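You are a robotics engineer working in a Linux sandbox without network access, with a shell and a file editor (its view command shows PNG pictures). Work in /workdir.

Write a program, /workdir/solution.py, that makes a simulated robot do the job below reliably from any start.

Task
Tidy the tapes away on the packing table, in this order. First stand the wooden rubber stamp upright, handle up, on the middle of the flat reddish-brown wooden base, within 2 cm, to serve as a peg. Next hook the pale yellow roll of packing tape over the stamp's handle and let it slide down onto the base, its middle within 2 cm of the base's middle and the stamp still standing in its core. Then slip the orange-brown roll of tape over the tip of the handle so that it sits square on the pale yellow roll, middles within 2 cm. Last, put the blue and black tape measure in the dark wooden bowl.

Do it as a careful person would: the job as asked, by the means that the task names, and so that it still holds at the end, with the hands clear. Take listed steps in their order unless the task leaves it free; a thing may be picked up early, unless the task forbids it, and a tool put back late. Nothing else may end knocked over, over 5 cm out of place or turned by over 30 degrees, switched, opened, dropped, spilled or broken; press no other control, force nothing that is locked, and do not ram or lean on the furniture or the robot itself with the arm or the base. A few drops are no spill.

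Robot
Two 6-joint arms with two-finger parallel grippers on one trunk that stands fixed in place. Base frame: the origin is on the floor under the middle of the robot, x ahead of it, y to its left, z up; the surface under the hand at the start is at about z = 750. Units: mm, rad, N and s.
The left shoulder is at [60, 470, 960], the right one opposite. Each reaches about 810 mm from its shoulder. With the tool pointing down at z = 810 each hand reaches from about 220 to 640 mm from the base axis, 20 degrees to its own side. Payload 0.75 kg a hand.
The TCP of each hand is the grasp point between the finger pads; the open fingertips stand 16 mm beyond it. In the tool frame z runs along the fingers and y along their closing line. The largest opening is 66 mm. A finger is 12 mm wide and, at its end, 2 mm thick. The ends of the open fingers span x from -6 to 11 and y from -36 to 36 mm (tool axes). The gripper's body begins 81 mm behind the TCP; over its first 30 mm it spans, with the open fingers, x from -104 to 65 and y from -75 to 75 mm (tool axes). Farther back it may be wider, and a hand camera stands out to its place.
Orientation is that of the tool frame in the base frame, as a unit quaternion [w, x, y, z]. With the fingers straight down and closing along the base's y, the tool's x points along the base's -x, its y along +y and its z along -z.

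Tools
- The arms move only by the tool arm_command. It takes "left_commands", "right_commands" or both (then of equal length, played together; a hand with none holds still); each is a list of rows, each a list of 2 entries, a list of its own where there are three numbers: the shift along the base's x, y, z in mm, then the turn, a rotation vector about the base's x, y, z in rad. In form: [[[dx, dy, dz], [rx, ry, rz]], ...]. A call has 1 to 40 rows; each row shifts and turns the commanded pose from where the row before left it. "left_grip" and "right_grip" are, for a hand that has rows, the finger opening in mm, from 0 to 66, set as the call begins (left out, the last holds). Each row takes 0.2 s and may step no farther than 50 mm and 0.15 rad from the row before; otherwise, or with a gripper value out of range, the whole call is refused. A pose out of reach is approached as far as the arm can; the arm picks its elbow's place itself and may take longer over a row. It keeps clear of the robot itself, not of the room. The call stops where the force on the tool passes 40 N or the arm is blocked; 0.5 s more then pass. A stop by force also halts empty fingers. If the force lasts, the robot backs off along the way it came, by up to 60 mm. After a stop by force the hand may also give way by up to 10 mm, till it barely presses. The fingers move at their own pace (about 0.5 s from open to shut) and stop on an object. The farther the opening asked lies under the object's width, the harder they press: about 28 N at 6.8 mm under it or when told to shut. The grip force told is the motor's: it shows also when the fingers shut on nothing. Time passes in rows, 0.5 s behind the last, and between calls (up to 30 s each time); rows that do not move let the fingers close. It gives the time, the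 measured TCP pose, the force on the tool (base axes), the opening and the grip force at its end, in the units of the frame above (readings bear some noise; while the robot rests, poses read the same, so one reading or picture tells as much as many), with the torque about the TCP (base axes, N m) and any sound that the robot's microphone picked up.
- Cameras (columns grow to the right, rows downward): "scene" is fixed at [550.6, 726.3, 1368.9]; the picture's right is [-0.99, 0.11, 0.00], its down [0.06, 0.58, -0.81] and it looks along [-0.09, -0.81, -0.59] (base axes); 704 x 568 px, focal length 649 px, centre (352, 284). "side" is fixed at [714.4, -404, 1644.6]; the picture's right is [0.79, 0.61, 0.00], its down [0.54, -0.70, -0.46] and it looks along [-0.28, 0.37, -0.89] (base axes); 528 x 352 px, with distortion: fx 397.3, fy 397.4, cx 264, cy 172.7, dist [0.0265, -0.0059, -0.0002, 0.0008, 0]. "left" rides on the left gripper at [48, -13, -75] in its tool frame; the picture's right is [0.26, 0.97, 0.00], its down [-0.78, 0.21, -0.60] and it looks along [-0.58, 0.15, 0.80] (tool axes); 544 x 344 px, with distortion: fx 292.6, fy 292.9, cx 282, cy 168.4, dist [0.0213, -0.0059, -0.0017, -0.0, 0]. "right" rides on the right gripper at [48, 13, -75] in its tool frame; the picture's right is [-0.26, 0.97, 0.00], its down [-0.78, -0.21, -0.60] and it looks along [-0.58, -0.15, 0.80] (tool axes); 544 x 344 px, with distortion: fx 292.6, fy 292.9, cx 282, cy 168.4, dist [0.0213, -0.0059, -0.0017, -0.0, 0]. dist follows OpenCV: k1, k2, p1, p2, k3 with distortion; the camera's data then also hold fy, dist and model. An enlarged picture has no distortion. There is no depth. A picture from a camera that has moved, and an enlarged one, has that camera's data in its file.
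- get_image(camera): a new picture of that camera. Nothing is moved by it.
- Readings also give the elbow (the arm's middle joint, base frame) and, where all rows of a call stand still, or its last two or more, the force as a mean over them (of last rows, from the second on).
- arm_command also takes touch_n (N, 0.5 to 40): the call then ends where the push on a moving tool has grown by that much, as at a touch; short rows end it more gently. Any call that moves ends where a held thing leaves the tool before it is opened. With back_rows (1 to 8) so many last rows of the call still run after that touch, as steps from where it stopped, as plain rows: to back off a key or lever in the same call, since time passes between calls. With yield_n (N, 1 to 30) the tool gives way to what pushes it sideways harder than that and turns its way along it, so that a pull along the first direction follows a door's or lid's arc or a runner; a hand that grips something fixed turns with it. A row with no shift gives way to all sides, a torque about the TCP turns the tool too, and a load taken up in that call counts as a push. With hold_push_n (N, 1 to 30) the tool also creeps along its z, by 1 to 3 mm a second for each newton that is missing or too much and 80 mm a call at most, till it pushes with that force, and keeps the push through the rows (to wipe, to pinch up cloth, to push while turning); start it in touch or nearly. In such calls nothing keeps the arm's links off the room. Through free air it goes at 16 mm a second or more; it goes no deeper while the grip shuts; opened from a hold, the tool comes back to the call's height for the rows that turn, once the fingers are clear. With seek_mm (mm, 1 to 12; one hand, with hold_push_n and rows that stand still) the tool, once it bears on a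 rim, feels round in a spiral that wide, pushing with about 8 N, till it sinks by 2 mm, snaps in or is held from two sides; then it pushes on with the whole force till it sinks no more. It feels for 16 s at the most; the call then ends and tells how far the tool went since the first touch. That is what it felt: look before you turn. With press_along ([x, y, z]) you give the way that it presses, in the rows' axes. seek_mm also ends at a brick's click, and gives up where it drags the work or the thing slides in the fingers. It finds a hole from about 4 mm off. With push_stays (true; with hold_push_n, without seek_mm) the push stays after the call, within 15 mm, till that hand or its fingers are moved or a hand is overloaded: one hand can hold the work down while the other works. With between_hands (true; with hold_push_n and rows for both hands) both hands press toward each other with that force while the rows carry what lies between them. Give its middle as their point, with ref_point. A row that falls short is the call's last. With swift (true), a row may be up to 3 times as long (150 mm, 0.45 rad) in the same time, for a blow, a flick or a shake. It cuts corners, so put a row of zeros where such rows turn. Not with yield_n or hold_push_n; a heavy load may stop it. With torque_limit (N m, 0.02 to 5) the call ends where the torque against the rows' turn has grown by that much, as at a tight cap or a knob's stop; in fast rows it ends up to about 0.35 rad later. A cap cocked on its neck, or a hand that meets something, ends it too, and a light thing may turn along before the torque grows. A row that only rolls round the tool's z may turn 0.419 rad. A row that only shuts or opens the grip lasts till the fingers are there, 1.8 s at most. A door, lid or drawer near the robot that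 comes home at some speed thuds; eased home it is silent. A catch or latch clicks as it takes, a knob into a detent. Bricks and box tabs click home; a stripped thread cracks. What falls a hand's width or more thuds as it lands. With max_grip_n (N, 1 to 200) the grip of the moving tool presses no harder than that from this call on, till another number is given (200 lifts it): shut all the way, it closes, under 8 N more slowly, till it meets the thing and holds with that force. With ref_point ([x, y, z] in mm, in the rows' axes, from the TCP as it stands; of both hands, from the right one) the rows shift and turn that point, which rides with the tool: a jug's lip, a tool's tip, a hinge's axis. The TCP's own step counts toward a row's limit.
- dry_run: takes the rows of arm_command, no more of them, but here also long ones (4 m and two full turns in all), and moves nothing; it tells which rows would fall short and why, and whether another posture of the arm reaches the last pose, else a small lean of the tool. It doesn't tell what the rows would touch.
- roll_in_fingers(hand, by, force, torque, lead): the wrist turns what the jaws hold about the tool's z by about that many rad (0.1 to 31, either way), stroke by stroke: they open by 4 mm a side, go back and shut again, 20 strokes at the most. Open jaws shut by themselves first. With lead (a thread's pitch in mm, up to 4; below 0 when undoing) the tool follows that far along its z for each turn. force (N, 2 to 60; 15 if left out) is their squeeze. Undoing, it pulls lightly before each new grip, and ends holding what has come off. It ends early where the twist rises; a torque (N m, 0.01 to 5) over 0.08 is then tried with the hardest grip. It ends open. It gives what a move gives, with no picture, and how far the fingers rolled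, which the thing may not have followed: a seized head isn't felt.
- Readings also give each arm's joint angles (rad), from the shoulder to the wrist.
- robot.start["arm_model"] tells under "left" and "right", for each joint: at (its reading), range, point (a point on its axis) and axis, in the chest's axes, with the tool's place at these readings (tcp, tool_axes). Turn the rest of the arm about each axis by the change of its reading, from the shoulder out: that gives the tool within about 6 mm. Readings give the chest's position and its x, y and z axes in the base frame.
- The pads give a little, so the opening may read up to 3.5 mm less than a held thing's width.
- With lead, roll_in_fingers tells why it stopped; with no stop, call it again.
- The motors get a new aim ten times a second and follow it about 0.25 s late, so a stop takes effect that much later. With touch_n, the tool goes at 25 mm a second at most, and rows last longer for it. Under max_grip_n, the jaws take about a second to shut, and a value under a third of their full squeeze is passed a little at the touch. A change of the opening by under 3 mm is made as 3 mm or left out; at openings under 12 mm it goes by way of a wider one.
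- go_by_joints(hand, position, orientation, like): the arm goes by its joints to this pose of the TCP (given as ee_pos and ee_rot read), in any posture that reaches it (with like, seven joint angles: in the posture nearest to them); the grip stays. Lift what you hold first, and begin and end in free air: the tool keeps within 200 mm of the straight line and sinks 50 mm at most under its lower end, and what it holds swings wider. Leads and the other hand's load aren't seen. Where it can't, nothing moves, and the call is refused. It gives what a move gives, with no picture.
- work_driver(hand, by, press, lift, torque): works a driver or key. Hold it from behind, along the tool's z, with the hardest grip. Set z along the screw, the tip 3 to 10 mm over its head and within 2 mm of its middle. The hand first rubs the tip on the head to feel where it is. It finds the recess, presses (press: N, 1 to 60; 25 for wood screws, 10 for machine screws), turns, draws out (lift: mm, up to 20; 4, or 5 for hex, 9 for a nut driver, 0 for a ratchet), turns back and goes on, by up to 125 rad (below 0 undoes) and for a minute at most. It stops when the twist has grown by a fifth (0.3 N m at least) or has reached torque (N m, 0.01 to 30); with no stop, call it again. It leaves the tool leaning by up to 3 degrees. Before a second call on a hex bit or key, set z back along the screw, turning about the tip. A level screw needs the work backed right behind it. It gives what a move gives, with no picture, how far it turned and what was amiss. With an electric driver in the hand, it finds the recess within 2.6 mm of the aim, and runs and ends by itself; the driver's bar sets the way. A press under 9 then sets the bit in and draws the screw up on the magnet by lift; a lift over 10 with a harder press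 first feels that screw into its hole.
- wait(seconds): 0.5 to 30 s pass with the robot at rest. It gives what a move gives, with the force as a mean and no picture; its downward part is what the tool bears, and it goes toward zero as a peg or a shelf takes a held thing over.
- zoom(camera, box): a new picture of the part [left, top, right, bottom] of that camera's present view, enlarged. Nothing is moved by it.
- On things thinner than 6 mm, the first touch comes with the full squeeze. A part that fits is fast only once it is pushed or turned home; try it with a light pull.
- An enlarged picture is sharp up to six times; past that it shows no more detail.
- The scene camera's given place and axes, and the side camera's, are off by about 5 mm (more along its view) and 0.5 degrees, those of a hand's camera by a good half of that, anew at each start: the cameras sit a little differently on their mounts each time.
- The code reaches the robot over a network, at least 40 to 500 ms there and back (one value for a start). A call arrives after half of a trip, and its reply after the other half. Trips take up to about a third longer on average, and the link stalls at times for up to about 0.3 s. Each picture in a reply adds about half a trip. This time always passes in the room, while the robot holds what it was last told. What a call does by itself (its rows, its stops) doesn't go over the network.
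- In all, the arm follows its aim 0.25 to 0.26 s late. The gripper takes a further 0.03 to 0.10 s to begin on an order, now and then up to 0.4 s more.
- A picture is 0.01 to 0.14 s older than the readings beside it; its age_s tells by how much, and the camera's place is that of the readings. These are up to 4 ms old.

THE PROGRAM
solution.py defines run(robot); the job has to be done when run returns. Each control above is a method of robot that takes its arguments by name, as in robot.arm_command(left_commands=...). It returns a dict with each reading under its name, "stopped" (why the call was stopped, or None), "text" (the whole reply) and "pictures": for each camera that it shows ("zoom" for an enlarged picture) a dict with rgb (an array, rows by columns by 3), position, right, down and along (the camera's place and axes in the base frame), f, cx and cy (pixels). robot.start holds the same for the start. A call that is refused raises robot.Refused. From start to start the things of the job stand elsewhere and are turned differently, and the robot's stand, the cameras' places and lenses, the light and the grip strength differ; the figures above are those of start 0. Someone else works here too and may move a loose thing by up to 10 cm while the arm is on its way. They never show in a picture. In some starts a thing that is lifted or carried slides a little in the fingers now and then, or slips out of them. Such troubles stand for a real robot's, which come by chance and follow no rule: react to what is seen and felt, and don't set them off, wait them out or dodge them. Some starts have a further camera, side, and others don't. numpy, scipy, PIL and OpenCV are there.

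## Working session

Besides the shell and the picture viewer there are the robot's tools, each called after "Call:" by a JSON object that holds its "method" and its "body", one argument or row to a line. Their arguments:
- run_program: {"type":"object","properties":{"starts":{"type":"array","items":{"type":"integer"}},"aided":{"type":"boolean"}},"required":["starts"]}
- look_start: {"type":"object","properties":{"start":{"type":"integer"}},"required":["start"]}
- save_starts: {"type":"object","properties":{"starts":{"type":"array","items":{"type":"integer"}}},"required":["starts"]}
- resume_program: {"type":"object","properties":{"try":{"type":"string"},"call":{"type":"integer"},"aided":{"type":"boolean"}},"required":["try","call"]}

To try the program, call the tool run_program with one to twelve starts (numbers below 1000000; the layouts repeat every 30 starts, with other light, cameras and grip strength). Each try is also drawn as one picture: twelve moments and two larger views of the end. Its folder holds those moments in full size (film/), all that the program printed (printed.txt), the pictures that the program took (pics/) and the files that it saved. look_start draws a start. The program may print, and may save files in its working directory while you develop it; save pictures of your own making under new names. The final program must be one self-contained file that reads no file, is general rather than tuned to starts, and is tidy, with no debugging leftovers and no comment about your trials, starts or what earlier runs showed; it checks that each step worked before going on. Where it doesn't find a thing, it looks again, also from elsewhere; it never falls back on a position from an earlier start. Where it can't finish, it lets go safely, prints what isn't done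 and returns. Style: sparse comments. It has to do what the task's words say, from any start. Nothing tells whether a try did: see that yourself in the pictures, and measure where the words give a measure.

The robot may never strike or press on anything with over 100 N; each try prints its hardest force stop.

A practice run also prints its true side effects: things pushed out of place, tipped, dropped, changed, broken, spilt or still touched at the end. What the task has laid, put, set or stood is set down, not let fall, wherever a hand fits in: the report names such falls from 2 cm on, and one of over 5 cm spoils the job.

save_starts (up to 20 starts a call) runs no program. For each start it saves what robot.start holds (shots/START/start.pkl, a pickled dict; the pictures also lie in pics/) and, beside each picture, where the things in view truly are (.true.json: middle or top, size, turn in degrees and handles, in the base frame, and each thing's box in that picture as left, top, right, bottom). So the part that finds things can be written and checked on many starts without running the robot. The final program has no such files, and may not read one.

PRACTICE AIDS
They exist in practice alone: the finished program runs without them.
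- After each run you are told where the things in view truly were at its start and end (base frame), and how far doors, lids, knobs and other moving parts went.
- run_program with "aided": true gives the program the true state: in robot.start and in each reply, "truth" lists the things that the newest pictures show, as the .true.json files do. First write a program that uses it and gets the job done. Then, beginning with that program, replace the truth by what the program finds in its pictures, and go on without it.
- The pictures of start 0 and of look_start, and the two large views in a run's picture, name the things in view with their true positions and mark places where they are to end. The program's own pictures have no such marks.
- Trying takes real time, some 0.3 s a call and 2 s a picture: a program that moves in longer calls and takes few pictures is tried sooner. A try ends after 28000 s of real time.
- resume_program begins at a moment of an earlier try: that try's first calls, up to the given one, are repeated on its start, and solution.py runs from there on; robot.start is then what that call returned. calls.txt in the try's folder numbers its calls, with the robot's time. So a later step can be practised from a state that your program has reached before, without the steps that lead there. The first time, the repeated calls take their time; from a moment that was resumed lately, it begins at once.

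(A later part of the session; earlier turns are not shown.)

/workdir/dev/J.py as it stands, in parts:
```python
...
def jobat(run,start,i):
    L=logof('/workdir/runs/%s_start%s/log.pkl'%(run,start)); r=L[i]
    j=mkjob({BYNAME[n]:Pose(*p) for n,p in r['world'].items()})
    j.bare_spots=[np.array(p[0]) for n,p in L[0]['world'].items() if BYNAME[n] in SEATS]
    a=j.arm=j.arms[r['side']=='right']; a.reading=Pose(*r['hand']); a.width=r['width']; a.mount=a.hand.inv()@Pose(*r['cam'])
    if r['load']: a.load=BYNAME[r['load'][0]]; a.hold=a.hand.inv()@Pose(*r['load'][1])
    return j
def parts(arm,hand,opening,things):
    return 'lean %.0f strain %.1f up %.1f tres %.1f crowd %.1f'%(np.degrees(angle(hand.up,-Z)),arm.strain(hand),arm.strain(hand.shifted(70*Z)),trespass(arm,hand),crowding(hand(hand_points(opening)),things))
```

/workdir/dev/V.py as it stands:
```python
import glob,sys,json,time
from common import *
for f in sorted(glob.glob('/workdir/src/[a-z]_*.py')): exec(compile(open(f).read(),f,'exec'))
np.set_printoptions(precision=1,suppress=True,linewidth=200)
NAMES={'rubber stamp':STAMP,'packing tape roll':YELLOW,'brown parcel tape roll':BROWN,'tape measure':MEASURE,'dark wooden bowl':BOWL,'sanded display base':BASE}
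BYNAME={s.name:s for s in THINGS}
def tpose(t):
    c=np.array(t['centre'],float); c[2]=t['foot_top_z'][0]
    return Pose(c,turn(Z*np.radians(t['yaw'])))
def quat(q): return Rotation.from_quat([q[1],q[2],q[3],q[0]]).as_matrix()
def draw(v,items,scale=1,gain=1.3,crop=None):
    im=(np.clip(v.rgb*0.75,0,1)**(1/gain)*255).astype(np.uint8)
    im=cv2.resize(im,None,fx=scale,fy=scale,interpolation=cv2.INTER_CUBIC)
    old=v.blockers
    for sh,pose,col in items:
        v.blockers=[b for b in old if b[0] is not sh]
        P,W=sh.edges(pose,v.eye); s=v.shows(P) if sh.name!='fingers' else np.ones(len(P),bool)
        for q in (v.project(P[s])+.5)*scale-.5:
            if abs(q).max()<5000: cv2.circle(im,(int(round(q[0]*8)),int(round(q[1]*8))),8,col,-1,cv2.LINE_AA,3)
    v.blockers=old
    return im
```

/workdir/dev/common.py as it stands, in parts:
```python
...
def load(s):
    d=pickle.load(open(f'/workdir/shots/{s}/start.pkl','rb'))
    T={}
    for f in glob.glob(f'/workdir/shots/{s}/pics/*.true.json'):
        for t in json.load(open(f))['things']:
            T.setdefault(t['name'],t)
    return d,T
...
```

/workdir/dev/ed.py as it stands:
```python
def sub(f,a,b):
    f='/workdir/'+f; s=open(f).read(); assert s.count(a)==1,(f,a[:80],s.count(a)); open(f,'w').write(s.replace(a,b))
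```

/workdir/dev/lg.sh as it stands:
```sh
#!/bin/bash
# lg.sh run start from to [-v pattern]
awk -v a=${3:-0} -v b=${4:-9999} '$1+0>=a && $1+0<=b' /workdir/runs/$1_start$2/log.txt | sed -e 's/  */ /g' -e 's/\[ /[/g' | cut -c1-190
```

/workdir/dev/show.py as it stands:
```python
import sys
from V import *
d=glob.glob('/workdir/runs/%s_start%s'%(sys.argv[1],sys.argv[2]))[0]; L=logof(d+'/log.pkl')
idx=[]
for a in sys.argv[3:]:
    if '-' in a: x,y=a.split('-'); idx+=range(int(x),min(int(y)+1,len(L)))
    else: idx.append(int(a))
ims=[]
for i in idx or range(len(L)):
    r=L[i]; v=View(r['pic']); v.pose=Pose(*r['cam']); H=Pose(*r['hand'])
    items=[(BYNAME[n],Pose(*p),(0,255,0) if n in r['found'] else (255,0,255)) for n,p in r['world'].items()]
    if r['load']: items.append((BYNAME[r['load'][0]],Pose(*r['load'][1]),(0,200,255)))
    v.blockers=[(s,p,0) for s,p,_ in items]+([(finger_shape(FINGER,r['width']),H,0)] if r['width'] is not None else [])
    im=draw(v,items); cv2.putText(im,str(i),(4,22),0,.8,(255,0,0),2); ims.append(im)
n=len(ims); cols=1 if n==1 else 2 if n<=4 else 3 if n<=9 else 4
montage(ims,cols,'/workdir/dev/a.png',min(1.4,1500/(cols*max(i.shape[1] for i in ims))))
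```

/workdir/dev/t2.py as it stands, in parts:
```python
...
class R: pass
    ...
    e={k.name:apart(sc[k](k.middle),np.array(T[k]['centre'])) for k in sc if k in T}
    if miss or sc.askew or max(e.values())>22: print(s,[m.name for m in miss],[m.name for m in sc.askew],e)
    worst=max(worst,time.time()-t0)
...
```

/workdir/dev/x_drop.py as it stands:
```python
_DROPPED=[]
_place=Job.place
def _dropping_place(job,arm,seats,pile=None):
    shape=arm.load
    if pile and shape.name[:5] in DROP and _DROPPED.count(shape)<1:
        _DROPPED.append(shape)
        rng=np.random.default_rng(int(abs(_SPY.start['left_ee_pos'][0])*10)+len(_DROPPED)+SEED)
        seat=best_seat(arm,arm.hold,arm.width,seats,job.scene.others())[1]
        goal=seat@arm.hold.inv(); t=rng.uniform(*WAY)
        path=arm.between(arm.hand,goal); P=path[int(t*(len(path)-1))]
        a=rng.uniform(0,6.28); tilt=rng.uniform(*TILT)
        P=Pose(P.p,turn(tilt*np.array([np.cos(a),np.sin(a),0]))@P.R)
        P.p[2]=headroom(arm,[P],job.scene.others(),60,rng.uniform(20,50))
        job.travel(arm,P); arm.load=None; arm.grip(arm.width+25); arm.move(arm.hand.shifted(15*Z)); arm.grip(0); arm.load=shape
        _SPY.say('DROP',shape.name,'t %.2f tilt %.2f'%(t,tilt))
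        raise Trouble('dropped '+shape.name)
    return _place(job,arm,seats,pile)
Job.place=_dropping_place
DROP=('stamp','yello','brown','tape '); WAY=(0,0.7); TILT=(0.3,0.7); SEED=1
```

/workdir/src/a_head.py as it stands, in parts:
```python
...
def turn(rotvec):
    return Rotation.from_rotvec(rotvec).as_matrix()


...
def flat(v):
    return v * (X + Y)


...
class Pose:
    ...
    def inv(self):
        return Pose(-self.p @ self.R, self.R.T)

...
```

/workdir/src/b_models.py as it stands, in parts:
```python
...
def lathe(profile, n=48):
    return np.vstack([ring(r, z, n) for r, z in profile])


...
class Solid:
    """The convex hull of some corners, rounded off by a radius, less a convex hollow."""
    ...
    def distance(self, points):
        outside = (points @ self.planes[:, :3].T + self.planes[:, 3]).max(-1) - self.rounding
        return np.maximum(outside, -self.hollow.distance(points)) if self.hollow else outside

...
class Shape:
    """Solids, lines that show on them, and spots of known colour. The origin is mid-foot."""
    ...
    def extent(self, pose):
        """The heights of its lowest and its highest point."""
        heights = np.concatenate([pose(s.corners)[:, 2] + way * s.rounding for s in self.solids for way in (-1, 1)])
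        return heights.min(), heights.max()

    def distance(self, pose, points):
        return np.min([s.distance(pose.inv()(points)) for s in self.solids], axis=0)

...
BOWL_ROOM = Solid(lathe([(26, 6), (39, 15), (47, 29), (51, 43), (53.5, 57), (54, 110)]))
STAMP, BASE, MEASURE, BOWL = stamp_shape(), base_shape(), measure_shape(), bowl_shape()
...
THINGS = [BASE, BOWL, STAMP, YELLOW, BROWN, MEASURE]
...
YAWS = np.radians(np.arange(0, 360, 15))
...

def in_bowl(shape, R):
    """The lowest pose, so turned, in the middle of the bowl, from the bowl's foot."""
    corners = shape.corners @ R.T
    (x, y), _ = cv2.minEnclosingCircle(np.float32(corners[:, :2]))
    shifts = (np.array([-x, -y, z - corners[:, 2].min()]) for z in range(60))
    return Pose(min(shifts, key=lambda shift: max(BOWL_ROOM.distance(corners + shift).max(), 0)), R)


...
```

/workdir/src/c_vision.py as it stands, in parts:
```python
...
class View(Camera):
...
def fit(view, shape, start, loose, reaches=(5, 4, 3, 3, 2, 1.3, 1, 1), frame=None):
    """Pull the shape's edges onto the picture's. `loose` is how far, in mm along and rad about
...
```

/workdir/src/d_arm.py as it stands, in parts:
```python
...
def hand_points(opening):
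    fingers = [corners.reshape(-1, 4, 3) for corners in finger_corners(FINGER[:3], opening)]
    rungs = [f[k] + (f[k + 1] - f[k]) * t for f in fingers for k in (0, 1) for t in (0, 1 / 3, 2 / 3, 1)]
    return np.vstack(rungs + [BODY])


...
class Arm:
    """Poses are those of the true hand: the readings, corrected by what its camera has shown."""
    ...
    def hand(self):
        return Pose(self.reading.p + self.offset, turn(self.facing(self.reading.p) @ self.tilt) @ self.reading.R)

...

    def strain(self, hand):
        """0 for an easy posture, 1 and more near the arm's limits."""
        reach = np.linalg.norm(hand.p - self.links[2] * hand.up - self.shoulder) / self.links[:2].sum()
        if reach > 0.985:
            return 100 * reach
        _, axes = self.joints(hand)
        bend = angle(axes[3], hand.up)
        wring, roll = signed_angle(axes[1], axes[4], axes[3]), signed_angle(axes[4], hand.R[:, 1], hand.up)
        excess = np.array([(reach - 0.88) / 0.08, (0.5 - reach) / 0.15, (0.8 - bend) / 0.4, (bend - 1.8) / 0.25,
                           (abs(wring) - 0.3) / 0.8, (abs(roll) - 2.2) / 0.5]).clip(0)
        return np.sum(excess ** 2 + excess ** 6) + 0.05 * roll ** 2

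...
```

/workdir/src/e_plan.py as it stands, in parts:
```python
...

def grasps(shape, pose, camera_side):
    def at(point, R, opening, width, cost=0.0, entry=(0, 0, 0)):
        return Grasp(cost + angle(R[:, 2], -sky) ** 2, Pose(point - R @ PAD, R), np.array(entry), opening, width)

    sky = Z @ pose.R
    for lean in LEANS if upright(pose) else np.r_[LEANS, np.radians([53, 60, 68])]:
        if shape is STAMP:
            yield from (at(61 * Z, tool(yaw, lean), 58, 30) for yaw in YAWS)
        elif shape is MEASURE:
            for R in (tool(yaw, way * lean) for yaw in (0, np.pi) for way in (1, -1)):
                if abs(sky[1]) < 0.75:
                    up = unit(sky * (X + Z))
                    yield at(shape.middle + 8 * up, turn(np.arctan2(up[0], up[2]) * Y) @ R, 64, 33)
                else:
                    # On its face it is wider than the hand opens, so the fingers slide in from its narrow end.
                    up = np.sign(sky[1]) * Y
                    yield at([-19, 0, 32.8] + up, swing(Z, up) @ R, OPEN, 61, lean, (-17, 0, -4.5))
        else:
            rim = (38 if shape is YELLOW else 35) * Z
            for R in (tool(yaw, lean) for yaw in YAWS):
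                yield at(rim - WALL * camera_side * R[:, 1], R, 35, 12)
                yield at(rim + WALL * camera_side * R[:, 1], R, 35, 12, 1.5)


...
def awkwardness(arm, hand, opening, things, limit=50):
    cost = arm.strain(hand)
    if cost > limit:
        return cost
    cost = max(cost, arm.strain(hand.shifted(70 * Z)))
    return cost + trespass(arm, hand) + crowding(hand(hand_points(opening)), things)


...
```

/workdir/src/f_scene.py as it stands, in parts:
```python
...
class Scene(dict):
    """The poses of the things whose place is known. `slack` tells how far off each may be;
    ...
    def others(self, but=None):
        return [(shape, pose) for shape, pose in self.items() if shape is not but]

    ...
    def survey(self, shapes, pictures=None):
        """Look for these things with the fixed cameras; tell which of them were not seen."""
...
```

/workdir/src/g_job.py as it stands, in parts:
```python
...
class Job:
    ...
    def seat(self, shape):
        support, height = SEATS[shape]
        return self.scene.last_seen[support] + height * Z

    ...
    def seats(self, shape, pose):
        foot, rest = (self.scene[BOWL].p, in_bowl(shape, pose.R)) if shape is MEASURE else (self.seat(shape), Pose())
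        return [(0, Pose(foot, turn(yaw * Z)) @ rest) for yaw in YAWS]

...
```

```bash
cd /workdir/dev; cat > t21.py <<'E'
from J import *
j=jobat('018',7,47); a=j.arm; th=j.scene.others()
held=a.hand@a.hold
def in_bowl2(shape, R, off):
    corners = shape.corners @ R.T
    (x, y), _ = cv2.minEnclosingCircle(np.float32(corners[:, :2]))
    shifts = (np.array([-x, -y, z - corners[:, 2].min()])+off*flat(R[:,0]) for z in range(60))
    return Pose(min(shifts, key=lambda shift: max(BOWL_ROOM.distance(corners + shift).max(), 0)), R)
for off in 0,5,10,13:
    rest=in_bowl2(MEASURE,held.R,off)
    S=[(0, Pose(j.scene[BOWL].p, turn(yaw * Z)) @ rest) for yaw in YAWS]
    o=sorted([(awkwardness(a,s@a.hold.inv(),a.width+9,th),parts(a,s@a.hold.inv(),a.width+9,th)) for c,s in S])
    s=S[0][1]; h=s@a.hold.inv()
    print(off,MEASURE.extent(s),'%.1f'%o[0][0],o[0][1],[BOWL.distance(j.scene[BOWL],h(hand_points(op))).min().round(1) for op in (62,66,71)])
E
OMP_NUM_THREADS=1 python t21.py; grep -n '^10 \|^33 ' /tmp/bash_jobs.1000/a52fb120a17e/stdout; ./lg.sh 019 5 0 400 | grep -B12 -A3 TROUBLE | cut -c1-200 | head -40;  ./lg.sh 019 14 0 400 | grep -B8 -A3 TROUBLE | cut -c1-200 | head -40
```

```text
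0 (np.float64(763.3146372542753), np.float64(815.8266795571186)) 29.8 lean 3 strain 1.8 up 2.7 tres 1.6 crowd 25.5 [np.float64(-2.0), np.float64(-2.0), np.float64(-2.1)]
5 (np.float64(769.3146372542753), np.float64(821.8266795571186)) 28.0 lean 3 strain 2.2 up 3.7 tres 1.2 crowd 23.0 [np.float64(-1.6), np.float64(0.0), np.float64(-1.6)]
10 (np.float64(780.3146372542753), np.float64(832.8266795571186)) 9.2 lean 3 strain 2.9 up 5.6 tres 0.9 crowd 2.7 [np.float64(5.4), np.float64(5.3), np.float64(3.1)]
13 (np.float64(808.3146372542753), np.float64(860.8266795571186)) 98.9 lean 3 strain 98.9 up 101.1 tres 0.8 crowd 0.0 [np.float64(20.1), np.float64(20.1), np.float64(20.1)]
18:10 [] ['tape measure'] {'base': np.float64(9.993859591350716), 'bowl': np.float64(7.894569187560726), 'stamp': np.float64(13.302331874074888), 'yellow roll': np.float64(12.223575366172359), 'brown rol
21:33 [] [] {'base': np.float64(2.0377129051136706), 'bowl': np.float64(3.044268359643772), 'stamp': np.float64(4.803045694084189), 'yellow roll': np.float64(3.9852805659653803), 'brown roll': np.float64
161 mv r 19 [-137 299 -11] -> [303.2 65. 877.3] F [-6 -20 1] w 65.5 
162 #25 brown 0.81/0.79/0.70 | dtilt [-0.5 -3. -1.4] doff [8.4 -5.7 -0.1]
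163 mv r 3 [0 0 0] -> [302.9 66.3 878. ] F [-6 -20 0] w 34.7 
164 mv r 5 [50 34 -31] -> [350.8 99.4 845.8] F [-11 -25 1] w 34.7 
164 TRUE brown [424, 162, 774] yaw 137 tilt 0 foot 750
165 mv r 2 [-2 4 -16] -> [352. 103.3 831.6] F [-5 -13 3] w 34.7 
166 hunt brown True brown [434 155 774]
166 #26 brown 0.84/0.91/0.62 | dtilt [-0.2 0.1 0.1] doff [0.3 0.2 -0.7]
166 TROUBLE the brown roll is not where it was
166 RECOVER
167 mv r 3 [0 0 0] -> [351.6 103.9 831.3] F [-5 -13 5] w 46.4 
168 PICK brown roll
--
208 #33 brown 0.87/0.92/1.00 | dtilt [0.7 6.3 0.6] doff [-0.3 2. 16.8]
209 mv r 3 [0 0 0] -> [353.1 14.1 878.1] F [10 18 -4] w 35.1 
210 mv r 11 [143 90 -59] -> [492.8 104.8 833.5] F [-17 -25 4] w 35.1 
211 mv r 3 [-3 3 -19] -> [491.9 106.3 817.1] F [-7 -13 6] w 35.1 
212 hunt brown False brown [475 122 774]
212 #34 brown 0.54/0.64/0.27 | dtilt [-1.1 1.9 0.1] doff [0. 0.6 -2.2]
213 mv r 5 [-1 -10 -42] -> [490.7 107.2 798.1] F [4 12 10] w 35.1 
214 mv r 2 [1 5 17] -> [490.6 107.1 798. ] F [0 3 4] w 35.1 
214 TROUBLE the fingers came down on something at the brown roll
214 RECOVER
215 mv r 3 [0 0 0] -> [490.7 106.6 796.5] F [4 11 4] w 47.2 
216 mv r 7 [5 7 92] -> [491.1 106.9 846.5] F [-2 -1 -9] w 47.2 
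```

```bash
cd /workdir/dev; ./lg.sh 019 5 0 400 | grep -B14 -A3 'TROUBLE the .* arm' | cut -c1-200 | head -40;  ./lg.sh 019 14 198 222 | cut -c1-200; grep  '^33 ' /tmp/bash_jobs.1000/a52fb120a17e/stdout; python show.py 019 14 32-35
```

```text
198 mv r 7 [-1 -1 105] -> [486.5 105.7 915.3] F [-1 -2 -11] w 14.4 
198 TRUE brown [472, 131, 895] yaw 136 tilt 4 foot 866
199 mv r 7 [-53 -100 2] -> [434.9 8.5 938.5] F [11 21 -5] w 14.4 
199 TRUE brown [424, 33, 919] yaw 134 tilt 4 foot 890
200 mv r 9 [47 95 -108] -> [480. 98.3 848.5] F [-16 -28 2] w 14.4 
200 TRUE brown [467, 124, 829] yaw 135 tilt 4 foot 800
201 mv r 4 [7 1 -37] -> [486.9 99.5 811.5] F [-15 -28 4] w 14.4 
201 TRUE brown [475, 125, 792] yaw 135 tilt 4 foot 764
202 mv r 7 [-6 3 -35] -> [485.9 105.1 796.9] F [-11 -19 15] w 14.0 
202 TRUE brown [474, 130, 778] yaw 135 tilt 5 foot 748
203 mv r 2 [2 3 19] -> [486. 105.9 797.6] F [1 0 2] w 14.0 
204 mv r 3 [0 0 0] -> [485.5 106.1 796.7] F [-3 -8 3] w 23.0 
204 TRUE brown [475, 132, 774] yaw 135 tilt 0 foot 750
205 mv r 4 [3 4 90] -> [485.6 107.9 853.1] F [-1 -3 -9] w 23.0 
205 PICK brown roll
206 mv r 3 [0 0 0] -> [486. 109.1 858.2] F [5 10 -6] w 65.9 
207 mv r 10 [-136 -97 4] -> [353.5 14.4 878. ] F [12 20 -4] w 65.9 
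208 #33 brown 0.87/0.92/1.00 | dtilt [0.7 6.3 0.6] doff [-0.3 2. 16.8]
209 mv r 3 [0 0 0] -> [353.1 14.1 878.1] F [10 18 -4] w 35.1 
210 mv r 11 [143 90 -59] -> [492.8 104.8 833.5] F [-17 -25 4] w 35.1 
211 mv r 3 [-3 3 -19] -> [491.9 106.3 817.1] F [-7 -13 6] w 35.1 
212 hunt brown False brown [475 122 774]
212 #34 brown 0.54/0.64/0.27 | dtilt [-1.1 1.9 0.1] doff [0. 0.6 -2.2]
213 mv r 5 [-1 -10 -42] -> [490.7 107.2 798.1] F [4 12 10] w 35.1 
214 mv r 2 [1 5 17] -> [490.6 107.1 798. ] F [0 3 4] w 35.1 
214 TROUBLE the fingers came down on something at the brown roll
214 RECOVER
215 mv r 3 [0 0 0] -> [490.7 106.6 796.5] F [4 11 4] w 47.2 
216 mv r 7 [5 7 92] -> [491.1 106.9 846.5] F [-2 -1 -9] w 47.2 
217 PICK tape measure
218 mv r 2 [0 -1 16] -> [491.5 107.1 865.1] F [2 4 -9] w 47.2 
219 mv r 36 [-222 -591 140] -> [274.4 -476.9 1040.5] F [2 1 -10] w 47.2 
220 mv l 3 [0 0 0] -> [289.8 488.9 1052.9] F [0 0 0] w 65.9 
221 mv l 18 [134 -210 -176] -> [421.1 282.5 875.4] F [-15 11 -1] w 65.9 
222 #35 tape 0.78/0.98/1.00 brown 0.86/0.90/0.68 | dtilt [1. -2.1 -1.8] doff [6.7 -8.9 -1.6]
33 [] [] {'base': np.float64(2.0377129051136706), 'bowl': np.float64(3.044268359643772), 'stamp': np.float64(4.803045694084189), 'yellow roll': np.float64(3.9852805659653803), 'brown roll': np.float64
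```

View /workdir/dev/a.png

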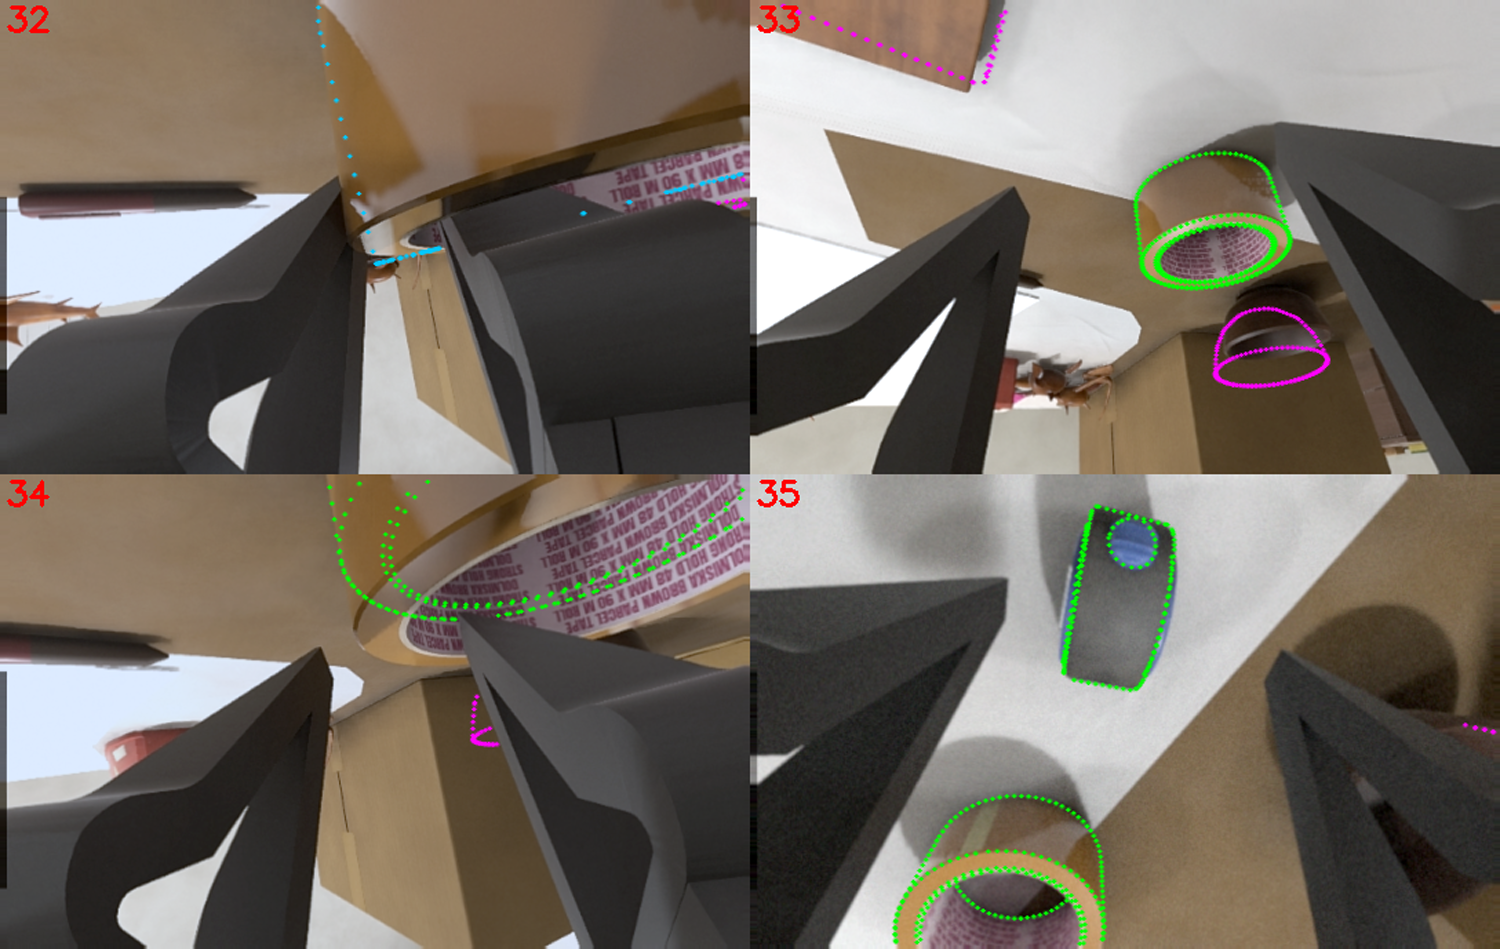

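```bash
cd /workdir/dev; ./lg.sh 019 5 0 400 | grep -n TROUBLE; ./lg.sh 019 5 0 400 | tail -32 | cut -c1-220; grep -A1 '^33 ' /tmp/bash_jobs.1000/a52fb120a17e/stdout | fold -w 200
```

```text
258 TRUE tape [332, 366, 783] yaw -73 tilt 1 foot 750
259 mv l 4 [0 0 40] -> [345.5 358.5 896.6] F [-2 0 -10] w 65.5 
260 mv l 10 [-37 162 -5] -> [311.7 515.3 898.3] F [16 -1 -1] w 65.5 
261 mv l 2 [-1 3 -21] -> [312.4 519.3 884.7] F [3 -1 8] w 65.5 
262 #40 tape 0.71/0.96/0.91 | dtilt [-0.2 2.2 0.7] doff [2.2 -4.2 -7.8]
262 load [1.7 0.3 13.8] d [0. 0. 0.] tilt 3.5 0.06/0.51/0.98
263 mv l 3 [0 0 0] -> [311.8 519.6 884. ] F [1 0 7] w 65.5 
264 mv l 3 [5 -1 29] -> [311.6 519.4 901.3] F [-1 0 -10] w 65.5 
265 mv l 10 [20 -151 -3] -> [334.5 371.3 906. ] F [-12 7 -2] w 65.5 
266 mv l 4 [-5 2 -51] -> [332. 369.8 860.1] F [3 -3 7] w 65.5 
267 #41 | dtilt [0. 0. 0.] doff [0. 0. 0.]
267 load [1.7 0.3 13.8] d [0. 0. 0.] tilt 4.1 0.25/0.65/1.00
268 mv l 7 [-1 0 -54] -> [332.2 370. 805.6] F [4 -3 7] w 65.5 
269 mv l 3 [0 0 0] -> [332.1 370.3 805.4] F [5 -1 8] w 32.2 
270 mv l 5 [7 -4 40] -> [330.1 371.3 831.3] F [-2 3 -14] w 32.2 
270 TRUE tape [330, 367, 809] yaw -72 tilt 0 foot 775
271 #42 | dtilt [0. 0. 0.] doff [0. 0. 0.]
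271 load [1.3 -0. 11.9] d [0. 0. 0.] tilt 0.7 0.41/0.90/0.74
272 mv l 5 [-1 0 60] -> [331.8 369.8 890.6] F [0 1 -14] w 32.2 
272 TRUE tape [331, 364, 867] yaw -72 tilt 0 foot 834
273 mv l 7 [35 -105 13] -> [369.7 265.4 911.2] F [-13 12 -5] w 32.2 
273 TRUE tape [370, 261, 888] yaw -73 tilt 0 foot 854
274 mv l 8 [-41 109 -54] -> [327.8 371. 854.3] F [13 -8 -7] w 32.2 
274 TRUE tape [327, 366, 831] yaw -72 tilt 0 foot 798
275 mv l 3 [-1 2 -30] -> [330. 372.1 833.1] F [2 -3 5] w 32.2 
275 TRUE tape [329, 368, 811] yaw -72 tilt 1 foot 777
276 mv l 7 [-1 -1 -36] -> [330.2 371.9 804.8] F [-1 -2 33] w 32.0 
276 TRUE tape [329, 367, 783] yaw -72 tilt 0 foot 750
277 mv l 2 [0 1 7] -> [330. 371.8 804.9] F [3 -2 10] w 32.0 
278 mv l 3 [0 0 0] -> [329.8 371.9 805. ] F [3 -3 0] w 41.1 
279 mv l 4 [7 -4 65] -> [330.4 370.8 857.4] F [-2 1 -11] w 41.1 
279 cpu 51
33 [] [] {'base': np.float64(2.0377129051136706), 'bowl': np.float64(3.044268359643772), 'stamp': np.float64(4.803045694084189), 'yellow roll': np.float64(3.9852805659653803), 'brown roll': np.float64
worst time 53.386618852615356
```

```bash
cd /workdir/dev; export OMP_NUM_THREADS=1; python - <<'E'
from ed import sub
sub('src/b_models.py','''def in_bowl(shape, R):
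    """The lowest pose, so turned, in the middle of the bowl, from the bowl's foot."""
    corners = shape.corners @ R.T
    (x, y), _ = cv2.minEnclosingCircle(np.float32(corners[:, :2]))
    shifts = (np.array([-x, -y, z - corners[:, 2].min()]) for z in range(60))
''','''def in_bowl(shape, R, aside):
    """The lowest pose, so turned, this far from the middle of a bowl that stands at the origin."""
    corners = shape.corners @ R.T
    (x, y), _ = cv2.minEnclosingCircle(np.float32(corners[:, :2]))
    shifts = (aside + [-x, -y, z - corners[:, 2].min()] for z in range(60))
''')
sub('src/g_job.py','''        foot, rest = (self.scene[BOWL].p, in_bowl(shape, pose.R)) if shape is MEASURE else (self.seat(shape), Pose())
''','''        foot, rest = self.seat(shape), Pose()
        if shape is MEASURE:
            # Held by one end, it goes in off centre to leave room for the fingers.
            foot, rest = self.scene[BOWL].p, in_bowl(shape, pose.R, 9 * flat(pose.R[:, 0]) * on_its_face(pose))
''')
sub('src/e_plan.py','''def grasps(shape, pose, camera_side):''','''def on_its_face(pose):
    return abs(pose.R[2, 1]) > 0.75


def grasps(shape, pose, camera_side):''')
sub('src/e_plan.py','''                if abs(sky[1]) < 0.75:
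''','''                if not on_its_face(pose):
''')
E
sed -i "s/^DROP=.*/DROP=('tape ',); WAY=(0,0.6); TILT=(0.3,0.7); SEED=1/" x_drop.py; ./build.sh dev/x_debug.py dev/x_drop.py; sed -i 's/print(s,\[m.name for m in miss\],\[m.name for m in sc.askew\],e)/print(s,[m.name for m in miss],[m.name for m in sc.askew],{k[:5]:int(v) for k,v in e.items()})/' t2.py; python t2.py 33 34; grep -n "\.R\[2\|on_its" ../src/*.py
```

```text
1515 solution.py
33 [] [] {'base': 2, 'bowl': 3, 'stamp': 4, 'yello': 3, 'brown': 0, 'tape ': 382}
worst time 13.981119632720947
../src/e_plan.py:16:def on_its_face(pose):
../src/e_plan.py:17:    return abs(pose.R[2, 1]) > 0.75
../src/e_plan.py:30:                if not on_its_face(pose):
../src/g_job.py:62:            foot, rest = self.scene[BOWL].p, in_bowl(shape, pose.R, 9 * flat(pose.R[:, 0]) * on_its_face(pose))
../src/g_job.py:176:        back = pose.up if shape in ROLLS else unit(Z - hand.R[:, 1] * hand.R[2, 1])
```

```bash
cd /workdir/dev; export OMP_NUM_THREADS=1; cat > t22.py <<'E'
from V import *
class R: pass
s=int(sys.argv[1])
st=pickle.load(open('/workdir/shots/%d/start.pkl'%s,'rb')); r=R(); r.start=st
T=json.load(open(glob.glob('/workdir/shots/%d/pics/*scene.true.json'%s)[0])); T=T if isinstance(T,list) else T.get('things',T)
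T={NAMES[t['name']]:t for t in T if t['name'] in NAMES and 'centre' in t}
_s=search
def search(view,shape,*a,**k):
    o=_s(view,shape,*a,**k)
    if shape is MEASURE: print([(x.pose.p.round(0),round(x.outline,2),round(x.colour,2),round(x.in_view,2),round(x.score,2)) for x in o])
    return o
sc=Scene(r); miss=sc.survey(THINGS,st['pictures']); print(list(st['pictures']),T[MEASURE]['centre'])
v=View(st['pictures']['scene'])
im=draw(v,[(k,p,(0,255,0)) for k,p in sc.items()]+[(MEASURE,tpose(T[MEASURE]),(255,0,0))],2)
cv2.imwrite('a.png',im[...,::-1])
E
python t22.py 33 | sed 's/np.float64//g; s/array//g'
```

```text
['scene', 'right', 'left', 'side'] [304.0, 328.0, 783.0]
```

View /workdir/dev/a.png

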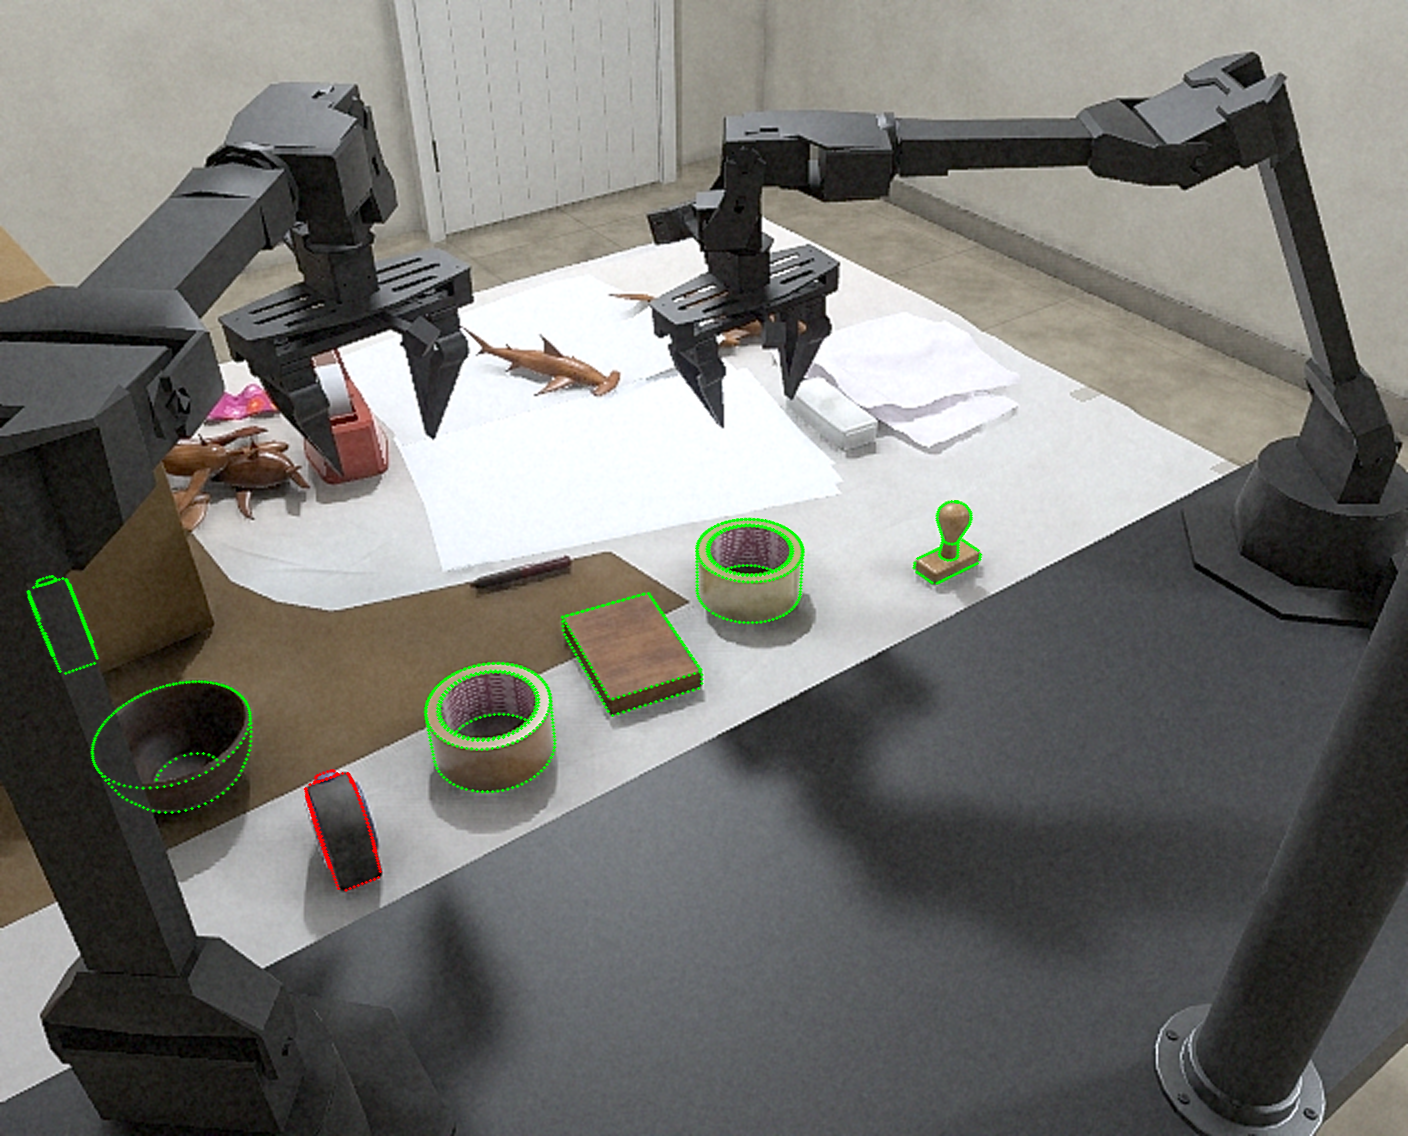

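```bash
cd /workdir/dev; export OMP_NUM_THREADS=1; sed -i 's/^sc=Scene(r)/import V; V.search=search\nsc=Scene(r)/' t22.py; cat >> t22.py <<'E'
for name in 'scene','side':
    if name in st['pictures']:
        v=View(st['pictures'][name]); x=fit(v,MEASURE,tpose(T[MEASURE]),[50,50,1,.005,.005,.3]); print(name,'true',x.pose.p,x.outline,x.colour,x.in_view,x.score)
print({k:(v if not hasattr(v,'shape') else v.shape) for k,v in st.items() if k not in('pictures','text','arm_model')}); print(st['arm_model']['left'])
E
python t22.py 33 | sed 's/np.float64//g; s/array//g; s/np.float32//g'
```

```text
[(([303., 323., 750.]), (0.64), (0.87), (1.0), (0.59)), (([303., 327., 750.]), (0.71), (0.95), (1.0), (0.69)), (([292., 326., 750.]), (0.57), (0.91), (1.0), (0.54)), (([303., 327., 750.]), (0.59), (0.78), (1.0), (0.52)), (([651., 443., 750.]), (0.7), (0.93), (1.0), (0.67)), (([669., 442., 750.]), (0.73), (0.92), (1.0), (0.7))]
[(([405., 422., 763.]), (0.57), (0.51), (0.93), (0.4)), (([454., 419., 763.]), (0.57), (0.6), (0.76), (0.44)), (([410., 403., 763.]), (0.42), (0.32), (0.9), (0.24)), (([406., 422., 763.]), (0.52), (0.45), (0.94), (0.35)), (([410., 402., 763.]), (0.49), (0.32), (0.89), (0.27)), (([455., 444., 763.]), (0.45), (0.71), (0.87), (0.38))]
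['scene', 'right', 'left', 'side'] [304.0, 328.0, 783.0]
scene true [303.3 327.1 750.1] 0.706825576302571 0.94868994 1.0 0.6884531507512379
side true [301.6 328.2 750. ] 0.8840367353570547 0.9704451 1.0 0.8708749430844616
{'stopped': None, 't': 0.0, 'left_ee_pos': [348.3, 232.0, 1062.2], 'left_ee_rot': [-0.004, 0.001, 1.0, 0.003], 'left_force': [-0.5, -0.4, 0.7], 'left_ft_torque': [-0.04, 0.05, -0.02], 'left_grip_width': 66.1, 'left_gripper_force': 0.1, 'left_joint angles': [0.689, 0.056, 0.0, 1.497, 0.002, 1.6, 0.688], 'left_elbow': [119.1, 422.0, 1256.1], 'right_ee_pos': [345.8, -74.6, 991.5], 'right_ee_rot': [-0.004, -0.001, 1.0, -0.005], 'right_force': [0.2, 1.1, 0.8], 'right_ft_torque': [-0.06, 0.07, 0.0], 'right_grip_width': 66.1, 'right_gripper_force': 0.0, 'right_joint angles': [0.944, 0.478, 0.0, 1.121, 0.002, 1.559, 0.941], 'right_elbow': [172.0, -315.0, 1199.0], 'chest position': [-0.1, 0.0, 960.0], 'chest axes': [[1.0, 0.0, 0.0], [0.0, 1.0, 0.0], [0.0, 0.0, 1.0]]}
{'at': [0.68993, 0.05515, 0.0, 1.49697, 0.00105, 1.60082, 0.68783], 'range': [[-3.05433, 3.05433], [-1.81514, 1.22173], [0.0, 0.0], [0.03491, 3.10669], [-3.05433, 3.05433], [-1.8326, 2.19911], [-3.05433, 3.05433]], 'point': [[60.0, 470.0, -48.0], [60.0, 470.0, 0.0], [60.0, 470.0, 0.0], [118.6, 421.6, 296.3], [272.9, 294.4, 300.0], [350.0, 230.7, 301.9], [349.0, 231.4, 197.1]], 'axis': [[0.0, 0.0, -1.0], [0.6364, 0.7713, 0.0], [0.0, 0.0, 0.0], [0.6364, 0.7713, 0.0], [-0.7712, 0.6363, -0.0187], [0.6364, 0.7713, -0.001], [0.0094, -0.0064, 0.9999]], 'slides': [False, False, False, False, False, False, False], 'tcp': [348.2, 232.0, 102.1], 'tool_axes': [[-1.0, 0.0012, 0.0086], [0.0012, 1.0, 0.0064], [-0.0086, 0.0064, -0.9999]]}
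```

```bash
cd /workdir/dev; export OMP_NUM_THREADS=1; python - <<'E'
from ed import sub
sub('src/d_arm.py','''    def strain(self, hand):''','''    def bulk(self):
        """The arm as one rough shape."""
        joints = np.vstack([self.shoulder - 150 * Z, self.joints(self.hand)[0][1:4], self.hand(-100 * Z)])
        ball = lathe([(32, -32), (48, 0), (32, 32)], 8)
        links = [np.vstack([a + ball, b + ball]) for a, b in zip(joints, joints[1:])]
        return Shape('arm', [Solid(corners) for corners in links + [self.hand(hand_points(self.width))]])

    def strain(self, hand):''')
E
cat > t23.py <<'E'
from V import *
class R: pass
ims=[]
for s in map(int,sys.argv[1:]):
    st=pickle.load(open('/workdir/shots/%d/start.pkl'%s,'rb')); r=R(); r.start=st
    arms=[Arm(r,side,{}) for side in ('left','right')]
    v=View(st['pictures']['scene'])
    ims.append(draw(v,[(a.bulk(),Pose(),(0,255,0)) for a in arms],1))
h=max(i.shape[0] for i in ims); w=max(i.shape[1] for i in ims)
ims=[np.pad(i,((0,h-i.shape[0]),(0,w-i.shape[1]),(0,0))) for i in ims]
cv2.imwrite('a.png',np.vstack([np.hstack(ims[:2]),np.hstack(ims[2:4])])[...,::-1])
E
python t23.py 33 8 19 2
```

```text
(no output)
```

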